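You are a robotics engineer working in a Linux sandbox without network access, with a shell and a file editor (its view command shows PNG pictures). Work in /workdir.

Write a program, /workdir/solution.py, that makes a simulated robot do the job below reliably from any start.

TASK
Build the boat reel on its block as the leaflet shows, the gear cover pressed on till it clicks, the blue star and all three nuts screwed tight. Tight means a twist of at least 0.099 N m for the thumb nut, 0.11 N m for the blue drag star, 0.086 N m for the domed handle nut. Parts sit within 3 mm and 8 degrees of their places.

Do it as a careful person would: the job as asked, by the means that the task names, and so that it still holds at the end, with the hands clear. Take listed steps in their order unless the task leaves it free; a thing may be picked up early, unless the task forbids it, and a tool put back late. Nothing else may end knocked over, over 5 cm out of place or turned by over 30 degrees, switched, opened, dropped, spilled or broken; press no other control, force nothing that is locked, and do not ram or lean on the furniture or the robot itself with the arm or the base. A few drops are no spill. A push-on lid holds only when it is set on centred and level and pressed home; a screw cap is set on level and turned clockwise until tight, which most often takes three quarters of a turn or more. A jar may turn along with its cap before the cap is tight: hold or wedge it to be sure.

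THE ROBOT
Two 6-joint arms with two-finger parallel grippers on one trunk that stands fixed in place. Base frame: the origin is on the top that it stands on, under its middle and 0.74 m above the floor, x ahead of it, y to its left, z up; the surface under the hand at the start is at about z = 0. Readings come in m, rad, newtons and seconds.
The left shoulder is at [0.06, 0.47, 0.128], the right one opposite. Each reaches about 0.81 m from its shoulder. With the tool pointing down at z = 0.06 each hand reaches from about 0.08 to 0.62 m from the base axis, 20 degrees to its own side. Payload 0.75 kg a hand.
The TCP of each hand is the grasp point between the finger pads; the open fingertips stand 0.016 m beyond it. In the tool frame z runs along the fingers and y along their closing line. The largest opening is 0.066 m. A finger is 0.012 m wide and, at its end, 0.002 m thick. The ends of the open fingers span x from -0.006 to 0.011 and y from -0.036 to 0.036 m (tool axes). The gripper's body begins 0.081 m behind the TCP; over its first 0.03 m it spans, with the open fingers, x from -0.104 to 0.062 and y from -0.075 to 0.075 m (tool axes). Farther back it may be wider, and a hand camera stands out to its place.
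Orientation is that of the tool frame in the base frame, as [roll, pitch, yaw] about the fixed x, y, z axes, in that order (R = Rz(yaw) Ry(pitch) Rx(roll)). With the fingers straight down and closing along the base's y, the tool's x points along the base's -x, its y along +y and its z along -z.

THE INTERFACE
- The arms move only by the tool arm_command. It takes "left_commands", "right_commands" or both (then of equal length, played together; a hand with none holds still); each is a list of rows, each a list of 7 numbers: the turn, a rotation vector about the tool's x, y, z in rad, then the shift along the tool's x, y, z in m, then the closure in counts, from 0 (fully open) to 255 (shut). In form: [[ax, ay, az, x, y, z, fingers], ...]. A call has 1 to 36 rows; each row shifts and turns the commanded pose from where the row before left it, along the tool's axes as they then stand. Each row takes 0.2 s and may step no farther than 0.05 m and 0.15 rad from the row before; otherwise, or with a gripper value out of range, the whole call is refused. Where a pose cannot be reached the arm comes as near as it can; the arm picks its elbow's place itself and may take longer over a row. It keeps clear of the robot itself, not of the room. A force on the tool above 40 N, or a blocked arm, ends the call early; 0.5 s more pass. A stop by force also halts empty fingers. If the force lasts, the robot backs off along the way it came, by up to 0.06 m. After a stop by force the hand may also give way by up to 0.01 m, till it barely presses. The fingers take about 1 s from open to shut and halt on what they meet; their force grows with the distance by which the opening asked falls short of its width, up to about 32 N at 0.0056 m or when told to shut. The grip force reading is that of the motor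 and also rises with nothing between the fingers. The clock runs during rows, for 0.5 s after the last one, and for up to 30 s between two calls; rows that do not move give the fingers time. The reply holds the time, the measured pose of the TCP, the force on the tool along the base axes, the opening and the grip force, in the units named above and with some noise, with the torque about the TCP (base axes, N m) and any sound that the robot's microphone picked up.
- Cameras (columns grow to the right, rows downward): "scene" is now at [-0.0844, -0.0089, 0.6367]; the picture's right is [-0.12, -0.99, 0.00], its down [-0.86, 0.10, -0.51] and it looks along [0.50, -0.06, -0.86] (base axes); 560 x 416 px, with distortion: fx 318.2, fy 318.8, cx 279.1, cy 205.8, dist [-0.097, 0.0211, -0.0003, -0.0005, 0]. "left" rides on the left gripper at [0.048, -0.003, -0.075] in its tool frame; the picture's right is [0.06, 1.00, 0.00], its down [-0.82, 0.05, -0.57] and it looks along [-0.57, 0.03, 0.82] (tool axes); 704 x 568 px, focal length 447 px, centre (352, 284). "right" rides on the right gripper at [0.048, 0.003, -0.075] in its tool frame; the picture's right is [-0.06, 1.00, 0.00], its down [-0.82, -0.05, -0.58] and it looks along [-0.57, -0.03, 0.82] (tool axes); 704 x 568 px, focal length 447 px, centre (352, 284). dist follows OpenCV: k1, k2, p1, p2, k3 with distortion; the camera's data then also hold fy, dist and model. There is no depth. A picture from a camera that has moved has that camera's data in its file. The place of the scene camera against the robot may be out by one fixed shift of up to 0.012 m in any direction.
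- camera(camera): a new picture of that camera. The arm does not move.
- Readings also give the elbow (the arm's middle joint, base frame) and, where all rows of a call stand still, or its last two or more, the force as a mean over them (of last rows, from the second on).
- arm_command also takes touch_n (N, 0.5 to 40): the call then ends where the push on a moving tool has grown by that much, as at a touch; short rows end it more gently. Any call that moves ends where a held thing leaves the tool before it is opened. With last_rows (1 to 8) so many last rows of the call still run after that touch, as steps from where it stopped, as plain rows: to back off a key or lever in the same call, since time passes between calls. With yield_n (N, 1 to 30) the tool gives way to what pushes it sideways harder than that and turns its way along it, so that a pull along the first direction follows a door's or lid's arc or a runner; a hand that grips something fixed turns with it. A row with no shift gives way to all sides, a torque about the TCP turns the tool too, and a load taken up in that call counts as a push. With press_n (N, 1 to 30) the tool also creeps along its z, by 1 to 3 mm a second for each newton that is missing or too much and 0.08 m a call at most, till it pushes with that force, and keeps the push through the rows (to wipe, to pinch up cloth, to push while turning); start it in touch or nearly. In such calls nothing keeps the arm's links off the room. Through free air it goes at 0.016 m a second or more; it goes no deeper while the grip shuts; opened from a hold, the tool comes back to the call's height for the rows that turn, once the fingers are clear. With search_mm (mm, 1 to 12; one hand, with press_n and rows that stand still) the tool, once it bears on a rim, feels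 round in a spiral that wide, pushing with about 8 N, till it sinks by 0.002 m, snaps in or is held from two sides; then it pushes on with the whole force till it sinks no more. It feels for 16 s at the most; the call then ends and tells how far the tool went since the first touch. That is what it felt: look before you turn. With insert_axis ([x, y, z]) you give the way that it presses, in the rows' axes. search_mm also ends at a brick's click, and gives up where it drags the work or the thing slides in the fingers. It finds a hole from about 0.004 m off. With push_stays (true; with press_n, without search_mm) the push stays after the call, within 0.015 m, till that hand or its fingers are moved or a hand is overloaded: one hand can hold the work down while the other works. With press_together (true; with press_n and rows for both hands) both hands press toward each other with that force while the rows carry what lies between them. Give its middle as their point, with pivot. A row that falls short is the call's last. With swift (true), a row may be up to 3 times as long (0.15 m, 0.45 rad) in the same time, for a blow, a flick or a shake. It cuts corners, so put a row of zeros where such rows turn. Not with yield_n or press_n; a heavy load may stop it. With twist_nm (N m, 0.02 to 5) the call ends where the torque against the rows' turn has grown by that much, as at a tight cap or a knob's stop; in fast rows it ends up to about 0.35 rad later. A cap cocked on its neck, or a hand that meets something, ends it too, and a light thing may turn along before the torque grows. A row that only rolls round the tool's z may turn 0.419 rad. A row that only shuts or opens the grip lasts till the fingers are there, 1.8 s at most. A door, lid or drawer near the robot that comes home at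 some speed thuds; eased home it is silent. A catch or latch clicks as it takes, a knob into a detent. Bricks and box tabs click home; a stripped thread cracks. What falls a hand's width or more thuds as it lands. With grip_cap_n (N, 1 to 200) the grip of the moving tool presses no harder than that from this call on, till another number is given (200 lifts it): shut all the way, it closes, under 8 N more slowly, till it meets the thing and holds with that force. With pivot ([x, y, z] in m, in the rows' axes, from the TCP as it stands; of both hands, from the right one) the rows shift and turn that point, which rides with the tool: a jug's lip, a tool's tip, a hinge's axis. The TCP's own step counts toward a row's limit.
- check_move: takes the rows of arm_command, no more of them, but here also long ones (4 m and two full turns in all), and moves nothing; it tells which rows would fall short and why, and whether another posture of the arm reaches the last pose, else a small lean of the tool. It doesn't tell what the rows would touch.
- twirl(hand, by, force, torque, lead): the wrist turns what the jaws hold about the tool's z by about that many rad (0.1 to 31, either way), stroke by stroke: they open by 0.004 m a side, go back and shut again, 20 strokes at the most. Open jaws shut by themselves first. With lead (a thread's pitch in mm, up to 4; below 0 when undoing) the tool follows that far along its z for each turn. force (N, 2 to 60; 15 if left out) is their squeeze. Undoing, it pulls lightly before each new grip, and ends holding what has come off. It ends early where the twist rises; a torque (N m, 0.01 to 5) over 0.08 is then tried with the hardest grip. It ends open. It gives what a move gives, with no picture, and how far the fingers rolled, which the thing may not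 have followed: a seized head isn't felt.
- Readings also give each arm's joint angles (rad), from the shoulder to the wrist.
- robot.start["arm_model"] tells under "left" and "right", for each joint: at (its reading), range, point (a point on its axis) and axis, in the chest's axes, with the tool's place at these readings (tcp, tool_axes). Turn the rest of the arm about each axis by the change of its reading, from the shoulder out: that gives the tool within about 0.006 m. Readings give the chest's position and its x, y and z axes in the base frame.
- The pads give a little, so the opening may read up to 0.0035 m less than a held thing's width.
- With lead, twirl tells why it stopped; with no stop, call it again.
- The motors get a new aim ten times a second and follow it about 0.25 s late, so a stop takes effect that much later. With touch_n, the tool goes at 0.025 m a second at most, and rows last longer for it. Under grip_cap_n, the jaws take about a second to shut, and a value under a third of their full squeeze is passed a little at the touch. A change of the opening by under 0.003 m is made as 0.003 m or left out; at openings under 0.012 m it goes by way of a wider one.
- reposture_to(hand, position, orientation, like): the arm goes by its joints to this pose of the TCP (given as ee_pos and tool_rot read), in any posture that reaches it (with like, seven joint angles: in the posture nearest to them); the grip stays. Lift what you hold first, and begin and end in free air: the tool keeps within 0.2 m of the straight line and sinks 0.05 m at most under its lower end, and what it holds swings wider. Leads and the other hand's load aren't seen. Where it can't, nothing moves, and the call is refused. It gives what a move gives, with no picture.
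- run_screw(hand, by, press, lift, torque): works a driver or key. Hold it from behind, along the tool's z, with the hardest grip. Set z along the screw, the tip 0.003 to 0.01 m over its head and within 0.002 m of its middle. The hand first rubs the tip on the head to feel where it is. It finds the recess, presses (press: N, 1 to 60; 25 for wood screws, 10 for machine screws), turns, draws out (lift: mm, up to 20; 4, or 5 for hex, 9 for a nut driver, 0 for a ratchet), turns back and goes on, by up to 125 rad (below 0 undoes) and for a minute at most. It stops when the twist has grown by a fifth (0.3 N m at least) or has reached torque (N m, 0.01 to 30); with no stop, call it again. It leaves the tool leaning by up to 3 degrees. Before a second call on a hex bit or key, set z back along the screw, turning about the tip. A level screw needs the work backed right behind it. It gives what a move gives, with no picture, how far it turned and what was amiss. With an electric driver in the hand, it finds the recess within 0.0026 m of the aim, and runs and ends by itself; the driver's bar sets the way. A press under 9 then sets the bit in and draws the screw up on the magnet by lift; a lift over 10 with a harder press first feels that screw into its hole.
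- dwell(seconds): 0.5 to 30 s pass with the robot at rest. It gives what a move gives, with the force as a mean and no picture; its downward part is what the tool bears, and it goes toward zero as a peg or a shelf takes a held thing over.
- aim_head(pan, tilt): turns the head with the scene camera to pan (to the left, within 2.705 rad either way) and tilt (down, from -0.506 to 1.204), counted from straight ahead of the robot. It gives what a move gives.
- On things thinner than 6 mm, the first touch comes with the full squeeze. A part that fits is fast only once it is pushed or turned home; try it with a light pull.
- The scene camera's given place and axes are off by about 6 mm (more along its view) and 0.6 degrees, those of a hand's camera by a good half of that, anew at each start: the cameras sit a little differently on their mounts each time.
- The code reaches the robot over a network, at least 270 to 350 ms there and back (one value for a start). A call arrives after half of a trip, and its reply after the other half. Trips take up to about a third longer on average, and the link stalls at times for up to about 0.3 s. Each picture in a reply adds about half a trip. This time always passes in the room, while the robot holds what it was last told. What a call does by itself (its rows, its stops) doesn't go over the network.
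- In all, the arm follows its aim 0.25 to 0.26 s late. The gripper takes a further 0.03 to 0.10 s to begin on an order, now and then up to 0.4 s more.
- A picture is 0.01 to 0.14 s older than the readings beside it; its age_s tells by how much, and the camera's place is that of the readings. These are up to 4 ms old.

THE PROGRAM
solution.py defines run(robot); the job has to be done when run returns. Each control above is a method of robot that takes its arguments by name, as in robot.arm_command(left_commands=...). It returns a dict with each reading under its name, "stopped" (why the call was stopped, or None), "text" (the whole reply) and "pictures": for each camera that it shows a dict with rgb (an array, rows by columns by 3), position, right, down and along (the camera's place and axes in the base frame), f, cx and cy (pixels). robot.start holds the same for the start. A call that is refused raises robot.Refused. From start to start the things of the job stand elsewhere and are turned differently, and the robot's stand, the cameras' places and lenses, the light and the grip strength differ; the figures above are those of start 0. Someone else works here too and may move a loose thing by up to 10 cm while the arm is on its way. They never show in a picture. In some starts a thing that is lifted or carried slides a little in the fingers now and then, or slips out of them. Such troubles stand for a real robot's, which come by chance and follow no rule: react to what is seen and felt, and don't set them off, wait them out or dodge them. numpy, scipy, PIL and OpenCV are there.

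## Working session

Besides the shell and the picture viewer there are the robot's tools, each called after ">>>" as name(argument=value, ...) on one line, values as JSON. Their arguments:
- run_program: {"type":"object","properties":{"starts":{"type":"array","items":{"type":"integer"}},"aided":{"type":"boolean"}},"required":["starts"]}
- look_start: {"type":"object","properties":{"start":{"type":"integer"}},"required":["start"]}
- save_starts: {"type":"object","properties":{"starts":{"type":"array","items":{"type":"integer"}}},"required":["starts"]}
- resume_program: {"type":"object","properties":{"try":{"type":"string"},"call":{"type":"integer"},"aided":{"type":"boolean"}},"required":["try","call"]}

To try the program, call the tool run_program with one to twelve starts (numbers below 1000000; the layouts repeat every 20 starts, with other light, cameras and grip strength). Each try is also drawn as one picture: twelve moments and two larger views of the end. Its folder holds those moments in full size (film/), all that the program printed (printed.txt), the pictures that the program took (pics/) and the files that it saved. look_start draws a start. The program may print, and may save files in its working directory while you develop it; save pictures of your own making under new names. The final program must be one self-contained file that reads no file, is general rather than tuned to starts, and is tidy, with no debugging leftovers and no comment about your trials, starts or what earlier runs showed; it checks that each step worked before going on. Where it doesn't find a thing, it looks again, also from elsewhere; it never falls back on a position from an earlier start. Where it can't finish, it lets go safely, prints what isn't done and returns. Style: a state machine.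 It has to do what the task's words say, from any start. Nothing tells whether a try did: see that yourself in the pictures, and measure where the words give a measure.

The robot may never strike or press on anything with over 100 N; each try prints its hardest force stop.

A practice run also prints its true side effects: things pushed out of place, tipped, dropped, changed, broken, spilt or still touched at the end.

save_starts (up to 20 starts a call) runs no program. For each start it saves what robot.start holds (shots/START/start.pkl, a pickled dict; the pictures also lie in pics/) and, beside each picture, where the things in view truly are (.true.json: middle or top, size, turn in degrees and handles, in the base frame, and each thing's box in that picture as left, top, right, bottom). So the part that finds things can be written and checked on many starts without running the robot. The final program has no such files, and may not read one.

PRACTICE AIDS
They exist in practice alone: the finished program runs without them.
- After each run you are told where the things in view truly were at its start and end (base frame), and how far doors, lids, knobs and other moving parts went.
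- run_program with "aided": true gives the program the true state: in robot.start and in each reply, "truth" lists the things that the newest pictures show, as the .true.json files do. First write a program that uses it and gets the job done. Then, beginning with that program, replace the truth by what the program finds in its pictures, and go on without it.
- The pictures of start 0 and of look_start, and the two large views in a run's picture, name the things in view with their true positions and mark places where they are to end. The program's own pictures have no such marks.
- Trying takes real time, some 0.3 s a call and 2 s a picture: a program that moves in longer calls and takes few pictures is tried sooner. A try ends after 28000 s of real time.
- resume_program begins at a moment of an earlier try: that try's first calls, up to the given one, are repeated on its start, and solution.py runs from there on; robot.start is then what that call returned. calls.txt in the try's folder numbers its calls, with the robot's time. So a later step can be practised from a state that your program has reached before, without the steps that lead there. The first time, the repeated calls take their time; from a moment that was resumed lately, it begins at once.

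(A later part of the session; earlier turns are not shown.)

```bash
cd /workdir && cat src/30_vision.py src/35_parts.py
```

```text
# ---------------------------------------------------------------- pictures and edge fitting

FINE_PIXELS = 0.8


def colour_cues(rgb):
    """How much of each cue's colour there is in the given pixels (last axis: r, g, b)."""
    r, g, b = rgb[..., 0], rgb[..., 1], rgb[..., 2]
    total = r + g + b + 24
    level = 0.25 * np.log(total)
    return np.stack([np.zeros_like(r), 1.5 * (b - r) / total, (r - g) / total,
                     1.5 * (np.minimum(r, g) - b) / total, -level, level], axis=-1)


class View:
    """One picture, free of distortion, with the pose of its camera (x right, y down, z ahead)."""

    def __init__(self, picture):
        rgb = np.asarray(picture["rgb"], np.float32)
        self.f, self.centre = float(picture["f"]), np.array([picture["cx"], picture["cy"]], float) - 0.5
        if picture.get("dist") is not None:
            lens = np.array([[self.f, 0, self.centre[0]], [0, picture["fy"], self.centre[1]], [0, 0, 1]])
            plain = np.array([[self.f, 0, self.centre[0]], [0, self.f, self.centre[1]], [0, 0, 1]])
            rgb = cv2.undistort(rgb, lens, np.asarray(picture["dist"], float), None, plain)
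        self.rgb = cv2.GaussianBlur(rgb, (0, 0), 0.6)
        self.height, self.width = rgb.shape[:2]
        axes = np.c_[picture["right"], picture["down"], picture["along"]]
        self.pose = Pose(picture["position"], Rotation.from_matrix(axes).as_matrix())
        self.free = np.ones(rgb.shape[:2], bool)

    def project(self, points, pose=None):
        """Pixels and depths of points."""
        pose = pose or self.pose
        local = (points - pose.p) @ pose.R
        depth = local[..., 2]
        return local[..., :2] / np.maximum(depth, 1e-3)[..., None] * self.f + self.centre, depth

    def rays(self, pixels):
        flat = (np.asarray(pixels, float) - self.centre) / self.f
        return np.concatenate([flat, np.ones(flat.shape[:-1] + (1,))], axis=-1) @ self.pose.R.T

    def on_level(self, pixels, z):
        """The points at height z that the pixels show."""
        rays = self.rays(pixels)
        return self.pose.p + rays * ((z - self.pose.p[2]) / np.minimum(rays[..., 2], -1e-3))[..., None]

    def shows(self, pixels, depth, margin=3):
        """Which pixels lie in the picture and are not covered by the robot."""
        u, v = pixels[..., 0], pixels[..., 1]
        inside = (depth > 0.02) & (u >= margin) & (v >= margin) & (u < self.width - margin) & (v < self.height - margin)
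        return inside & self.free[np.clip(v, 0, self.height - 1).astype(int), np.clip(u, 0, self.width - 1).astype(int)]

    def sample(self, pixels, image=None):
        """Colours at a 2-d array of pixels."""
        pixels = pixels.astype(np.float32)
        return cv2.remap(self.rgb if image is None else image, pixels[..., 0], pixels[..., 1],
                         cv2.INTER_LINEAR, borderMode=cv2.BORDER_REPLICATE)


class Body:
    """A shape at a pose."""

    def __init__(self, shape, pose):
        self.shape, self.pose = shape, pose

    def hides(self, eye, points, grow=0.0):
        back = self.pose.inv()
        return self.shape.hides(back(eye), back(points), grow)


class Edges:
    """The visible edge points of a body in a view, and the picture's edges found near each of them."""

    def __init__(self, view, body, others=(), reach=6.0, grow=0.0):
        points, tangents, outward, cues, weights = body.shape.edges(body.pose.inv()(view.pose.p))
        world = body.pose(points)
        pixels, depth = view.project(world)
        self.index = np.flatnonzero(view.shows(pixels, depth) & (weights > 0))
        for other in {id(b): b for b in (body, *others)}.values():
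            if len(self.index):
                self.index = self.index[~other.hides(view.pose.p, world[self.index], 0 if other is body else grow)]
        k = self.index
        self.view, self.body, self.points, self.weights, self.cues = view, body, points[k], weights[k], cues[k]
        self.pixels = pixels[k]
        along = unit(view.project(body.pose(points[k] + 0.1 * MM * tangents[k]))[0] - self.pixels)
        self.normals = along[:, ::-1] * [1, -1]
        out = view.project(body.pose(points[k] + 0.1 * MM * outward[k]))[0] - self.pixels
        self.normals *= np.where(np.sum(self.normals * out, axis=1) < 0, -1, 1)[:, None]
        self.offsets, self.strengths = np.zeros((len(k), 4)), np.zeros((len(k), 4))
        if len(k) and reach:
            self._search(along, reach)

    def _search(self, along, reach):
        steps = np.arange(-round(reach) - 3, round(reach) + 3.01, 0.5)
        line = self.pixels[:, None] + steps[:, None] * self.normals[:, None]
        profile = sum(self.view.sample(line + side * along[:, None]) for side in (-1.2, 0, 1.2)) / 3
        slope = np.linalg.norm(profile[:, 2:] - profile[:, :-2], axis=2)[:, 4:-4]
        before, after = profile[:, 2:-8], profile[:, 8:-2]
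        contrast = slope / ((before + after).mean(axis=2) / 2 + 25)
        fade = np.take_along_axis(colour_cues(before) - colour_cues(after), self.cues[:, None, None], axis=2)[..., 0]
        strength = contrast ** 2 / (contrast ** 2 + 0.09 ** 2)
        strength *= np.where(self.cues[:, None] == ANY, 1, np.clip(fade / 0.05, 0, 1))
        left, middle, right = slope[:, :-2], slope[:, 1:-1], slope[:, 2:]
        fine = 0.25 * (left - right) / np.minimum(left - 2 * middle + right, -1e-6)
        strength = strength[:, 1:-1] * ((middle >= left) & (middle > right))
        strength *= np.sqrt(middle / (cv2.dilate(slope, np.ones((1, 13), np.uint8))[:, 1:-1] + 1e-6))
        best = np.argsort(-strength, axis=1)[:, :4]
        self.offsets = np.take_along_axis(steps[6:-6] + np.clip(fine, -0.5, 0.5), best, axis=1)
        self.strengths = np.take_along_axis(strength, best, axis=1)

    def match(self, camera, pose, spread, points=None):
        """Misfit in pixels, its weight, the points and the misfit's gradient in space."""
        world = pose(self.points if points is None else points)
        pixels, depth = self.view.project(world, camera)
        misfit = np.sum((pixels - self.pixels) * self.normals, axis=1)[:, None] - self.offsets
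        belief = self.strengths * np.exp(-0.5 * (misfit / spread) ** 2)
        total = belief.sum(axis=1)
        flat = (pixels - self.view.centre) / self.view.f
        gradient = np.c_[self.normals, -np.sum(self.normals * flat, axis=1)] * (self.view.f / depth)[:, None]
        return ((belief * misfit).sum(axis=1) / (total + 1e-9), self.weights * total / (total + 0.25),
                world, gradient @ camera.R.T)

    def normal_equations(self, camera, pose, spread):
        """Hessian and gradient of the misfit for a twist of the body, allowing for a model that is a little off."""
        misfit, weight, world, gradient = self.match(camera, pose, spread)
        rows = np.c_[gradient, np.cross(world, gradient), np.ones(len(world))]
        weight = weight / max(1.0, 0.5 * spread ** 2)
        hessian, pull = rows.T @ (rows * weight[:, None]), rows.T @ (weight * misfit)
        slack = np.zeros((7, 7))
        slack[:6, :6] = twists_about(world.mean(axis=0), np.eye(3)) * ([0.08 * MM] * 3 + [0.03 * DEG] * 3)
        slack[6, 6] = 0.3
        damp = np.linalg.inv(np.eye(7) + hessian @ slack @ slack.T)
        return (damp @ hessian)[:6, :6], (damp @ pull)[:6]

    def support(self, camera, pose):
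        """The share of the visible edge points that lie on an edge of the picture, and their number."""
        if not len(self.points):
            return 0.0, 0.0
        return self.match(camera, pose, 1.0)[1].sum() / self.weights.sum() / 0.8, self.weights.sum()


def boldness(view, points, outward, cues, weights, width):
    """For each of many placements (first axis): how well the colours change across the edges as expected."""
    (inner, depth), (outer, _) = view.project(points - width * outward), view.project(points + width * outward)
    seen = view.shows(inner, depth) & view.shows(outer, depth)
    inner, outer = view.sample(inner), view.sample(outer)
    change = np.linalg.norm(inner - outer, axis=-1) / ((inner + outer).mean(axis=-1) / 2 + 25)
    fade = (colour_cues(inner) - colour_cues(outer))[..., np.arange(len(cues)), cues]
    score = np.where(cues == ANY, np.minimum(change / 0.5, 1), np.clip(fade / 0.12, -0.3, 1))
    return np.where(seen, score, 0.3) @ weights / weights.sum()
# ---------------------------------------------------------------- the board and the reel's parts

BOARD_TOP = 14 * MM
SPINDLE = np.array([-60.0, 0.0, 0.0]) * MM

# The pegs and rails on the board that hold parts ready: middle, half sizes and top, in mm.
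STANDS = ((0, 180, 24, 38, 21), (85, 85, 6, 6, 25), (85, 0, 6, 6, 25), (-100, -194, 6, 6, 28),
          (80, -119, 13, 4, 21), (80, -181, 13, 4, 21))


def rounded(x, y0, y1, r0, r1):
    """A box from -x to x and y0 to y1, with corners of radius r0 at y0 and r1 at y1."""
    return np.vstack([arc(x - r1, y1 - r1, r1, 0, 90, 7), arc(r1 - x, y1 - r1, r1, 90, 180, 7),
                      arc(r0 - x, y0 + r0, r0, 180, 270, 9), arc(x - r0, y0 + r0, r0, 270, 360, 9)])


def board_shape():
    return Shape().outline(box(-147, 147, -272, 272), 14, BLUE, 200)


def frame_shape():
    shape, block, base = Shape(), box(-51.8, 51.8, -77.1, 62.6), rounded(28.8, -34, 33.4, 16.1, 13.7)
    shape.prism(block, 14, 28.8).outline(block, 28.8, DARK, 120)
    shape.prism(base, 28.8, 41).outline(base, 41, RED, 64)
    shape.prism(box(-22, 22, 28.3, 31.8), 58, 72).prism(box(-31, 31, 37, 39), 56, 70)
    for side in (1, -1):
        clamp = box(*sorted([side * 28, side * 44]), -21, 21)
        shape.prism(clamp, 28.8, 38.7).outline(clamp, 38.7, LIGHT, 40)
        shape.ring(side * 37.2, 11, 3.3, 42.5, count=12).ring(side * 37.2, -11, 3.3, 42.5, count=12)
        for x, y, radius in ((21.9, 23.7, 4.56), (18.9, -26.2, 3.7)):
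            shape.cylinder(side * x, y, radius, 41, 84.5, flank=8).ring(side * x, y, radius, 84.5, count=16)
        shape.cylinder(side * 21.9, 23.7, 2.9, 84.5, 102.3, flank=5).ring(side * 21.9, 23.7, 2.5, 102.3, count=12)
    return shape.cylinder(0, 0, 2, 41, 106.6, flank=10).ring(0, 0, 2, 106.6, count=12).ring(0, 0, 4.56, 43.6, count=16)


def plate_shape():
    edge = rounded(28.7, -53.9, 33.1, 25.8, 13.9)
    shape = Shape().prism(edge, 0, 8).outline(edge, 8, RED, 80).ring(0, 0, 2.9, 8, RED, 12, hole=True)
    for side in (1, -1):
        shape.ring(side * 21.9, 23.7, 3.6, 8, RED, 12, hole=True)
    shape.cylinder(0, -24.5, 3.95, 8, 53.5, flank=10).ring(0, -24.5, 3.95, 53.5, count=12)
    return shape.cylinder(0, -24.5, 2.5, 53.5, 64, flank=3).ring(0, -24.5, 2.5, 63.5, count=12)


def spool_shape():
    shape = Shape().cylinder(0, 0, 24.7, 0, 2.5).cylinder(0, 0, 23.1, 2.5, 37, BRASS, 8).cylinder(0, 0, 24.7, 37, 39.5)
    shape.ring(0, 0, 24.8, 39.4, count=48).ring(0, 0, 2.9, 39.4, count=16, hole=True)
    return shape.ring(0, 0, 23.2, 3.2, BRASS, 40).ring(0, 0, 24.8, 0.8, count=40)


def thumb_nut_shape():
    shape = Shape().cylinder(0, 0, 7.8, 4, 15, flank=5).cylinder(0, 0, 5.7, 0, 4, flank=2)
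    shape.ring(0, 0, 7.8, 15, count=32).ring(0, 0, 3, 15, count=20, hole=True)
    return shape.ring(0, 0, 7.8, 4, count=24).ring(0, 0, 3, 0, count=20, hole=True).ring(0, 0, 5.7, 0, count=20)


def pinion_shape():
    shape = Shape().cylinder(0, 0, 6.3, 0, 13, flank=4).ring(0, 0, 6.2, 13, count=24, weight=0.5)
    return shape.ring(0, 0, 2.66, 13.1, count=20, hole=True).ring(0, 0, 2.66, 0, count=20, hole=True).ring(0, 0, 6.2, 0, weight=0.3)


def gear_shape():
    shape = Shape().cylinder(0, 0, 17.6, 0, 9).ring(0, 0, 17.8, 9, BRASS, 48, weight=0.3).ring(0, 0, 17.8, 0, BRASS, 48, weight=0.3)
    return shape.ring(0, 0, 4.25, 9, count=24, hole=True)


def black_disc_shape():
    return Shape().cylinder(0, 0, 15.1, 0.5, 3.5).ring(0, 0, 15.1, 3.5, DARK, 40).ring(0, 0, 15.1, 0.5, DARK, 40)


def steel_disc_shape():
    return Shape().cylinder(0, 0, 14.8, 0, 4).ring(0, 0, 14.8, 4, count=40).ring(0, 0, 4.25, 4, count=20, hole=True)


def egg(big, small, apart):
    angle = math.degrees(math.asin((big - small) / apart))
    return np.vstack([arc(0, apart, small, angle, 180 - angle, 13), arc(0, 0, big, 180 - angle, 360 + angle, 29)])


def cover_shape():
    edge = egg(23.5, 12.35, 24.7)
    shape = Shape().prism(edge, 0, 21.6).outline(edge, 21.6, count=64).outline(edge, 0.2, count=48)
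    return shape.ring(0, 0, 10.4, 22.3, BRASS, 24).ring(0, 0, 7.76, 22.3, BRASS, 20, hole=True)


def sleeve_shape():
    shape = Shape().cylinder(0, 0, 6.8, 0, 16, BRASS, 5)
    for z in (0.1, 15.9):
        shape.ring(0, 0, 6.8, z, count=28).ring(0, 0, 4.25, z, count=20, hole=True)
    return shape


def star_shape():
    shape = Shape().ring(0, 0, 4.24, 8.9, BLUE, 16, hole=True)
    for k in range(5):
        turn = rot_z((72 * k - 90) * DEG)
        lobe = np.array([[11.1, -5.86, 0], [24.5, -4.5, 0], [26, -2.2, 0], [26, 2.2, 0], [24.5, 4.5, 0], [11.1, 5.86, 0]]) @ turn.T
        shape.prism(np.vstack([[0, 0], lobe[:, :2]]), 0, 8.9)
        for z, cue in ((0.2, BLUE), (8.9, ANY)):
            for first, outward, count in ((0, -turn[:, 1], 5), (2, turn[:, 0], 3), (4, turn[:, 1], 5)):
                shape.segment(lobe[first] + z * UP, lobe[first + 1] + z * UP, outward, cue, count)
    return shape


def crank_shape():
    bar = np.array([[8.86, 0], [6.27, 42], [-6.27, 42], [-8.86, 0], [-6.27, -42], [6.27, -42]])
    shape = Shape().prism(bar, 0, 4).ring(0, 0, 2.75, 4, count=16, hole=True)
    for end in (1, -1):
        shape.cylinder(0, end * 41, 8.1, 14, 24, DARK, 3).cylinder(0, end * 41, 5, 4, 14).ring(0, end * 41, 7, 26.5, DARK, 16)
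        for side in (1, -1):
            shape.segment([side * 8.86, 0, 4], [side * 6.8, end * 33.6, 4], [side, 0, 0], count=12)
    return shape


def domed_nut_shape():
    shape = Shape().cylinder(0, 0, 7.8, 0, 9.8, BRASS, 4).cylinder(0, 0, 5, 9.8, 12.8)
    return shape.ring(0, 0, 7.8, 9.8, BRASS, 32).ring(0, 0, 7.8, 0.2, count=24)
```

```bash
cd /workdir && cat src/40_belief.py src/50_arm.py
```

```text
# ---------------------------------------------------------------- what is known, and how well

class Unknown:
    """A vector or a pose whose error has a slot in the joint covariance."""

    def __init__(self, belief, value, sigma):
        self.value = value
        size = len(belief.cov)
        self.slot = slice(size, size + len(sigma))
        belief.cov = np.pad(belief.cov, (0, len(sigma)))
        belief.unknowns.append(self)
        belief.forget(self, sigma)

    def nudge(self, step):
        self.value = self.value.nudged(step) if isinstance(self.value, Pose) else self.value + step


class Belief:
    """A Kalman filter over the arms' errors, the cameras' mounts and the places of the parts."""

    def __init__(self):
        self.cov, self.unknowns = np.zeros((0, 0)), []

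    def forget(self, unknown, sigma):
        self.cov[unknown.slot, :] = self.cov[:, unknown.slot] = 0
        self.loosen(unknown, sigma)

    def loosen(self, unknown, sigma):
        self.cov[unknown.slot, unknown.slot] += np.diag(np.square(sigma))

    def redefine(self, unknown, rows):
        """From now on the unknown's error is rows @ (all errors so far)."""
        self.cov[unknown.slot, :] = rows @ self.cov
        self.cov[:, unknown.slot] = self.cov @ rows.T

    def nudge(self, step):
        for unknown in self.unknowns:
            unknown.nudge(step[unknown.slot])

    def observe(self, rows, misfit, sigma):
        """Take in that rows @ errors = misfit, give or take sigma."""
        gain = np.linalg.solve(rows @ self.cov @ rows.T + np.diag(np.square(sigma)), rows @ self.cov).T
        self.nudge(gain @ misfit)
        self.cov -= gain @ rows @ self.cov

    def snapshot(self):
        return self.cov.copy(), [unknown.value for unknown in self.unknowns]

    def restore(self, snapshot):
        self.cov = snapshot[0].copy()
        for unknown, value in zip(self.unknowns, snapshot[1]):
            unknown.value = value

    def absorb(self, view, camera, bodies, others=(), widest=8.0):
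        """Fit the bodies' edges to a picture. Gives the share and number of edge points found of each."""
        size = len(self.cov)
        total, cov = np.zeros(size), self.cov
        motions = [body.twists() - camera.twists() for body in bodies]
        spreads = [self._pixel_spread(view, camera, body, motion) for body, motion in zip(bodies, motions)]
        spreads = np.minimum(spreads, widest)
        while True:
            view.pose = camera.pose
            found = [Edges(view, body, (*bodies, *others), 2 + 2.5 * spread) for body, spread in zip(bodies, spreads)]
            for _ in range(3):
                info, pull, eye = np.zeros((size, size)), np.zeros(size), camera.pose
                for edges, motion, spread in zip(found, motions, spreads):
                    if len(edges.points) > 3:
                        hessian, gradient = edges.normal_equations(eye, edges.body.pose, spread)
                        info += motion.T @ hessian @ motion
                        pull -= motion.T @ gradient
                cov = np.linalg.solve(np.eye(size) + self.cov @ info, self.cov)
                step = cov @ (pull + info @ total) - total
                self.nudge(step)
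                total += step
            if spreads.max() <= FINE_PIXELS:
                break
            spreads = np.maximum(spreads * 0.6, FINE_PIXELS)
        self.cov, view.pose = (cov + cov.T) / 2, camera.pose
        return [edges.support(view.pose, edges.body.pose) for edges in found]

    def _pixel_spread(self, view, camera, body, motion):
        """How far the body may lie from where it is expected in the picture."""
        point = body.pose(body.shape.points.mean(axis=0))
        shift = np.linalg.inv(twists_about(point, np.eye(3))) @ motion
        cov = shift @ self.cov @ shift.T
        ray = point - camera.pose.p
        lateral = np.trace(cov[:3, :3]) - unit(ray) @ cov[:3, :3] @ unit(ray)
        turn = np.trace(cov[3:, 3:]) * body.shape.points.var(axis=0).sum() / 3
        return max(1.3, math.sqrt(max(lateral + turn, 0)) * view.f / np.linalg.norm(ray))

    def lock_on(self, view, camera, bodies):
        """Search widely for where the bodies, which stand together, appear in the picture."""
        rng, motion = np.random.default_rng(0), bodies[0].twists() - camera.twists()
        probes = []
        for body in bodies:
            points, _, outward, cues, weights = body.shape.edges(body.pose.inv()(camera.pose.p))
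            probes.append((body.pose(points[cues != ANY]), outward[cues != ANY] @ body.pose.R.T,
                           cues[cues != ANY], weights[cues != ANY]))
        points, outward, cues, weights = (np.concatenate(column) for column in zip(*probes))
        view.pose, prior = camera.pose, motion @ self.cov @ motion.T
        mean, cov = np.zeros(6), 1.5 * prior
        for width, count in ((10, 1500), (8, 500), (6, 400), (5, 300), (4, 300), (3, 300), (2.5, 300)):
            twists = rng.multivariate_normal(mean, cov, count)
            turns = Rotation.from_rotvec(twists[:, 3:]).as_matrix().transpose(0, 2, 1)
            scores = boldness(view, points @ turns + twists[:, None, :3], outward @ turns, cues, weights, width * MM)
            scores -= 0.002 * np.sum(twists @ np.linalg.inv(prior) * twists, axis=1)
            best = twists[np.argsort(-scores)[:25]]
            mean, cov = best.mean(axis=0), 1.3 * np.cov(best.T) + 0.1 * cov
        shown = points[view.shows(*view.project(points))]
        rows, shifts, sigma = [], [], []
        for point in shown[::max(len(shown) // 8, 1)]:
            ray = point - camera.pose.p
            for across in np.linalg.svd(ray[None])[2][1:]:
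                rows.append(np.r_[across, np.cross(point, across)] @ motion)
                shifts.append(across @ (rot(mean[3:]) @ point + mean[:3] - point))
                sigma.append(0.02 * np.linalg.norm(ray))
        if rows:
            self.observe(np.array(rows), np.array(shifts), sigma)
# ---------------------------------------------------------------- the arms

SHOULDER = np.array([0.06, -0.47, 0.128])
UPPER_ARM, FOREARM, HAND = np.array([0.05955, 0.0, 0.3]), 0.3, 0.1997
JOINTS_LOW = np.array([-1.2, -1.7, 0.45, -1.7, 0.25, -3.0])
JOINTS_HIGH = np.array([1.322, 1.19, 2.9, 1.7, 2.16, 3.0])
DOWN = np.diag([-1.0, 1.0, -1.0])
OPEN = 0.066
TIP = 0.016


def level(yaw):
    """The tool pointing down, turned about the vertical."""
    return rot_z(yaw) @ DOWN


def forward(mirror, q):
    """The tool's pose in the base frame, and the joints' twists. mirror is 1 on the right, -1 on the left."""
    p, R, twists = SHOULDER * [1, mirror, 1], np.eye(3), []
    links = (None, UPPER_ARM, FOREARM * UP, None, None, HAND * UP)
    for angle, link, rolls in zip(q, links, (True, False, False, True, False, True)):
        axis = mirror * R[:, 2] if rolls else R[:, 1]
        twists.append(np.r_[np.cross(p, axis), axis])
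        R = R @ (rot_z(mirror * angle) if rolls else rot_y(angle))
        p = p if link is None else p + R @ link
    return Pose(p, R), np.array(twists).T


def inverse(mirror, p, R):
    """The joint angles for any number of tool poses. Beyond the reach, the elbow comes out straight."""
    wrist = p - R[..., 2] * HAND - SHOULDER * [1, mirror, 1]
    upper, kink = np.linalg.norm(UPPER_ARM), math.atan2(UPPER_ARM[0], UPPER_ARM[2])
    waist = np.arctan2(wrist[..., 1], wrist[..., 0])
    bend = np.arccos(np.clip((np.sum(wrist ** 2, axis=-1) - upper ** 2 - FOREARM ** 2) / (2 * upper * FOREARM), -1, 1))
    pitch = (np.arctan2(np.hypot(wrist[..., 0], wrist[..., 1]), wrist[..., 2])
             - np.arctan2(FOREARM * np.sin(bend), upper + FOREARM * np.cos(bend)))
    c, s, cp, sp = np.cos(waist), np.sin(waist), np.cos(pitch + bend), np.sin(pitch + bend)
    rest = np.stack([np.stack([c * cp, s * cp, -sp], -1), np.stack([-s, c, 0 * c], -1),
                     np.stack([c * sp, s * sp, cp], -1)], -2) @ R
    return np.stack([mirror * waist, pitch - kink, bend + kink, mirror * np.arctan2(rest[..., 1, 2], rest[..., 0, 2]),
                     np.arccos(np.clip(rest[..., 2, 2], -1, 1)),
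                     mirror * np.arctan2(rest[..., 2, 1], -rest[..., 2, 0])], -1)


def finger_shape(gap):
    """The edges of both fingers that the hand's camera sees, in the tool frame."""
    shape = Shape()
    for side in (1, -1):
        near, far = np.array([7.5, side * gap * 500, 16]), np.array([-2.55, side * gap * 500, 16])
        outer = near + [0, side * 1.56, 0]
        back, inward = np.array([0.199, side * 0.447, -1]), np.array([-0.358, side * 0.1, -1])
        shape.segment(near - [1, 0, 0], far + [1, 0, 0], [0, -side, 0], DARK, 8)
        shape.segment(near + [0, side * 0.4, 0], outer - [0, side * 0.4, 0], [1, 0, 0.3], DARK, 2)
        shape.segment(outer + back, outer + 28 * back, [1, side, 0], DARK, 16)
        shape.segment(far + inward, far + 45 * inward, [-1, -side, 0], DARK, 20)
    return shape


class Placed(Body):
    """A camera or a thing whose pose is estimated, on the table or riding on an arm's tool."""

    def __init__(self, belief, shape, pose, sigma, carrier=None):
        self.belief, self.shape, self.carrier = belief, shape, carrier
        self.place = Unknown(belief, pose, sigma)

    @property
    def pose(self):
        return self.carrier.pose * self.place.value if self.carrier else self.place.value

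    def twists(self):
        """How it moves with each of the estimated errors."""
        rows = self.carrier.twists() if self.carrier else np.zeros((6, len(self.belief.cov)))
        rows[:, self.place.slot] = twists_about(self.pose.p, self.carrier.pose.R if self.carrier else np.eye(3))
        return rows

    def hand_to(self, carrier):
        """Let it ride on another carrier (None: the table), where it is now."""
        pose, motion = self.pose, self.twists()
        self.carrier, self.place.value = carrier, carrier.pose.inv() * pose if carrier else pose
        frame = twists_about(pose.p, carrier.pose.R if carrier else np.eye(3))
        self.belief.redefine(self.place, np.linalg.solve(frame, motion - carrier.twists() if carrier else motion))


class Arm:
    """One arm: where its tool truly is on the board, and how to move it in spite of friction."""

    WOBBLE = np.array([0.4 * MM] * 3 + [0.1 * DEG] * 3)

    def __init__(self, robot, side, belief, base):
        self.robot, self.side, self.belief = robot, side, belief
        self.mirror = 1 if side == "right" else -1
        self.base = Unknown(belief, base, [8 * MM, 8 * MM, 1.5 * MM, 0.2 * DEG, 0.2 * DEG, 1 * DEG])
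        self.offsets = Unknown(belief, np.zeros(6), np.array([2, 1.5, 2, 6, 3, 5]) * DEG)
        self.backlash = Unknown(belief, np.zeros(6), np.array([0.1, 0.05, 0.05, 0.15, 0.1, 0.15]) * DEG)
        self.sag = Unknown(belief, np.zeros(2), [1 * DEG] * 2)
        self.wobble = Unknown(belief, np.zeros(6), self.WOBBLE)
        self.play, self.bias, self.friction = np.zeros(6), np.zeros(6), np.full(6, 0.003)
        self.aim, self.aim_known, self.diverted, self.reply = self._read_pose(robot.start), False, False, robot.start
        self.q, self.gap, self.closure = inverse(self.mirror, self.aim.p, self.aim.R), OPEN, 0
        self.given_mount = self.aim.inv() * View(robot.start["pictures"][side]).pose
        self.camera = Placed(belief, None, self.given_mount, [3.5 * MM, 2 * MM, 4.5 * MM] + [0.4 * DEG] * 3, self)
        self.fingers = Placed(belief, finger_shape(OPEN), Pose(), [0.1 * MM] * 3 + [0.05 * DEG] * 3, self)
        self._update()
        tool_shift = np.linalg.inv(twists_about(self.pose.p, np.eye(3)))[:3] @ self.twists()
        tool_shift[:, self.base.slot] = 0
        belief.observe(tool_shift, np.zeros(3), [8 * MM] * 3)

    def _read_pose(self, reply):
        return Pose(reply[self.side + "_ee_pos"], Rotation.from_euler("xyz", reply[self.side + "_tool_rot"]).as_matrix())

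    @staticmethod
    def _levers(q):
        """How hard gravity bends the shoulder and the elbow, from the middle of the work area on."""
        fore = np.sin(q[..., 1] + q[..., 2])
        return np.stack([0.55 * (np.sin(q[..., 1] + 0.2) - 0.5) + 0.45 * (fore - 1), fore - 1], -1)

    def _errors(self, q):
        errors = self.offsets.value + self.backlash.value * self.play + 0 * q
        errors[..., 1:3] += self.sag.value * self._levers(q)
        return errors

    def _update(self):
        """Work out the true pose anew if the readings or the estimates have changed."""
        key = np.r_[self.q + self._errors(self.q), self.base.value.p, self.wobble.value].tobytes()
        if key != getattr(self, "_key", None):
            tool, self._joint_twists = forward(self.mirror, self.q + self._errors(self.q))
            self._key, self._pose = key, (self.base.value * tool).nudged(self.wobble.value)

    @property
    def pose(self):
        self._update()
        return self._pose

    def pose_at(self, q):
        """Where the tool truly would be at these joint readings."""
        return (self.base.value * forward(self.mirror, q + self._errors(q))[0]).nudged(self.wobble.value)

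    def twists(self):
        self._update()
        base, rows = self.base.value, np.zeros((6, len(self.belief.cov)))
        joints = twists_about(base.p, base.R) @ self._joint_twists
        rows[:, self.base.slot] = twists_about(base.p, np.eye(3))
        rows[:, self.offsets.slot] = joints
        rows[:, self.backlash.slot] = joints * self.play
        rows[:, self.sag.slot] = joints[:, 1:3] * self._levers(self.q)
        rows[:, self.wobble.slot] = twists_about(self._pose.p, np.eye(3))
        return rows

    def joints_for(self, p, R):
        """The joint readings at which the tool truly has these poses."""
        back, wobble = self.base.value.inv(), self.wobble.value
        q = inverse(self.mirror, back(p - wobble[:3]), back.R @ rot(-wobble[3:]) @ R)
        q = q - self._errors(q - self.offsets.value)
        q[..., 5] = wrap(q[..., 5])
        return q

    def room(self, p, R):
        """How far the joints stay from their limits at these poses (rad; below 0: out of reach)."""
        q = self.joints_for(p, R)
        straight = q[..., 2] + self.offsets.value[2] - 0.3
        radius = np.linalg.norm(UPPER_ARM) * np.sin(q[..., 1] + 0.196) + FOREARM * np.sin(q[..., 1] + q[..., 2])
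        limits = np.minimum(q - JOINTS_LOW, JOINTS_HIGH - q).min(axis=-1)
        return np.minimum(np.minimum(limits, straight), 3 * (radius - 0.18))

    def _moved_to(self, q, via=()):
        """Take in new joint readings, reached by way of the given ones."""
        way = np.diff([self.q, *via, q], axis=0)
        for step in way:
            self.play = np.clip(self.play + step / 0.002, -1, 1)
        keep = math.exp(-np.sum(np.abs(way) * [1, 1, 1, 0.5, 0.5, 0.15]) / 0.6)
        rows = np.zeros((6, len(self.belief.cov)))
        rows[:, self.wobble.slot] = keep * np.eye(6)
        self.belief.redefine(self.wobble, rows)
        self.belief.loosen(self.wobble, self.WOBBLE * math.sqrt(1 - keep ** 2))
        self.q, self.wobble.value = q, keep * self.wobble.value

    def take_in(self, reply, via=(), steered=False):
        """Note the readings. After a stop, or where the robot steered by itself, the aim is not the one sent."""
        read = self._read_pose(reply)
        self._moved_to(inverse(self.mirror, read.p, read.R), via)
        self.gap, self.reply = reply[self.side + "_finger_gap"], reply
        self.diverted = steered or bool(reply["stopped"]) or "out of reach" in reply["text"]
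        if self.diverted:
            self.aim, self.aim_known = read, False

    def picture(self):
        """A new view from this hand, with the fingers masked."""
        view = View(self.robot.camera(camera=self.side)["pictures"][self.side])
        covered, y = np.zeros((view.height, view.width), np.uint8), self.gap * 500
        finger = np.array([[7.5, y, 16], [7.5, y + 1.6, 16], [16.5, y + 21.7, -29], [16.5, y + 120, -29],
                           [-25, y + 120, -50], [-26.1, y + 6.6, -50], [-2.5, y, 16]]) * MM
        for side in (1, -1):
            corners = view.project(finger * [1, side, 1], self.camera.place.value)[0]
            cv2.fillPoly(covered, [np.round(corners).astype(np.int32)], 1)
        view.free, view.pose = cv2.dilate(covered, np.ones((9, 9), np.uint8)) == 0, self.camera.pose
        return view

    def _rows(self, aims):
        """Rows that lead through the aims. The robot keeps four decimals, and so does the aim that is noted."""
        rows = []
        for aim in aims:
            whole = aim.minus(self.aim)
            for left in range(math.ceil(max(np.linalg.norm(whole[3:]) / 0.149, np.linalg.norm(whole[:3]) / 0.048, 1e-6)), 0, -1):
                step = self.aim.inv() * aim
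                turn, shift = np.round(rotvec(step.R) / left, 4), np.round(step.p / left, 4)
                rows.append([*turn.tolist(), *shift.tolist(), self.closure])
                self.aim = self.aim * Pose(shift, rot(turn))
        return rows

    @property
    def still(self):
        return [0, 0, 0, 0, 0, 0, self.closure]

    def send(self, rows, via=(), **options):
        for first in range(0, len(rows), 36):
            reply = self.robot.arm_command(**{self.side + "_commands": rows[first:first + 36]}, **options)
            if reply["stopped"]:
                break
        self.take_in(reply, via, "press_n" in options)
        return reply

    def drive(self, path, free=True, rest=1, **options):
        """Lead the joints through the path. Each aim runs ahead by the joint's friction.

        In free air, what is left over at the end goes into the estimates of friction and sag.
        """
        at, lead, aims = self.q.copy(), np.zeros(6), []
        for q in path:
            moves = np.abs(q - at) > [0.0006, 0.0005, 0.0006, 0.0008, 0.0008, 0.003]
            lead, at = np.where(moves, np.sign(q - at), lead), np.where(moves, q, at)
            aims.append(forward(self.mirror, at + self.bias + lead * self.friction)[0])
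        reply = self.send(self._rows(aims) + [self.still] * rest, path[:-1], **options)
        if free and self.aim_known and not self.diverted:
            left = np.clip(at - self.q, -0.02, 0.02)
            self.bias = np.clip(self.bias + (0.6 if len(path) > 8 else 0.35) * left, -0.035, 0.035)
            self.friction = np.clip(self.friction + 0.15 * left * lead, 0.0005, 0.025)
        return reply

    def renew_aim(self):
        """In free air: give the aim outright, so that it is known again."""
        aim = forward(self.mirror, np.clip(self.q + self.bias, JOINTS_LOW, JOINTS_HIGH))[0]
        position, angles = np.round(aim.p + 4 * MM * UP, 4), np.round(Rotation.from_matrix(aim.R).as_euler("xyz"), 3)
        reply = self.robot.reposture_to(hand=self.side, position=position.tolist(), orientation=angles.tolist(),
                                        like=self.reply[self.side + "_joint angles"])
        self.aim, self.aim_known = Pose(position, Rotation.from_euler("xyz", angles).as_matrix()), True
        self.take_in(reply)

    def learn_friction(self):
        """Rock all joints slowly to and fro, and see how far each trails its aim."""
        middle, trails = inverse(self.mirror, self.aim.p, self.aim.R) - [0.03, 0.02, 0, 0, 0, 0], []
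        for side in (1, -1, 1, -1):
            swing = side * np.array([0.015, 0.025, 0.02, 0.03, 0.02, 0.025])
            self.send(self._rows([forward(self.mirror, middle + share * swing)[0] for share in np.linspace(0, 1, 8)]))
            trails.append(middle + swing - self.q)
        self.bias = np.mean(trails, axis=0)
        self.friction = np.maximum(np.mean(trails[::2], axis=0) - self.bias, 0.001)

    def line(self, start, goal, pace, ease):
        """Joint readings along a straight line, from the readings start to the tool pose goal."""
        first = self.pose_at(start)
        end = self.joints_for(goal.p, goal.R)
        swing = rotvec(turn_between(first.R[:, 2], goal.R[:, 2]))
        count = math.ceil(max(np.linalg.norm(goal.p - first.p) / pace, np.linalg.norm(swing) / (3 * pace),
                              abs(end[5] - start[5]) / 0.14, 1e-6))
        shares = np.arange(1, count + 1) / count
        if ease:
            shares = np.r_[shares[:-1], 1 - np.array([0.5, 0.22, 0.08, 0.02, 0]) / count]
        path = self.joints_for(first.p + shares[:, None] * (goal.p - first.p),
                               np.array([rot(swing * share) @ first.R for share in shares]))
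        path[:, 5] = start[5] + shares * (end[5] - start[5])
        return list(path)

    def go(self, *goals, pace=0.03, **options):
        """Move the tool in straight lines through the poses."""
        path = [self.q]
        for goal in goals:
            path += self.line(path[-1], goal, pace, goal is goals[-1])
        return self.drive(path[1:], **options)

    def edge(self, shift, turn=0.0, point=(0, 0, 0), **options):
        """Shift a point of the tool a little and roll the tool, by the shoulder and the wrist alone."""
        joints = twists_about(self.base.value.p, self.base.value.R) @ self._joint_twists
        speeds = np.linalg.inv(twists_about(self.pose(point), np.eye(3))) @ joints
        used, step = [1, 3, 4, 5], np.zeros(6)
        step[used] = np.linalg.solve(np.vstack([speeds[:3], speeds[5]])[:, used], np.r_[shift, turn])
        step[5] *= abs(step[5]) > 0.008
        count = max(3, math.ceil(np.linalg.norm(shift) / (2 * MM)))
        return self.drive([self.q + step * (k + 1) / count for k in range(count)], **options)

    def settle(self, goal, point=(0, 0, 0), within=0.4 * MM, tries=6):
        """Correct what friction has left over, till a point of the tool is where it would be at goal."""
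        for _ in range(tries):
            shift, turn = goal(point) - self.pose(point), goal.minus(self.pose)[3:]
            if np.linalg.norm(shift) > 5 * MM or np.linalg.norm(turn[:2]) > 1.8 * DEG:
                self.go(goal)
            elif np.linalg.norm(shift[:2]) > within or abs(shift[2]) > 2 * within or abs(turn[2]) > 0.8 * DEG:
                self.edge(shift, turn[2], point)
            else:
                return True
        return False

    def grip(self, gap, rest=2, **options):
        """Open or close the fingers to a gap."""
        self.closure = int(round(255 * np.clip(1 - gap / OPEN, 0, 1)))
        return self.send([self.still] * (1 + rest), **options)
```

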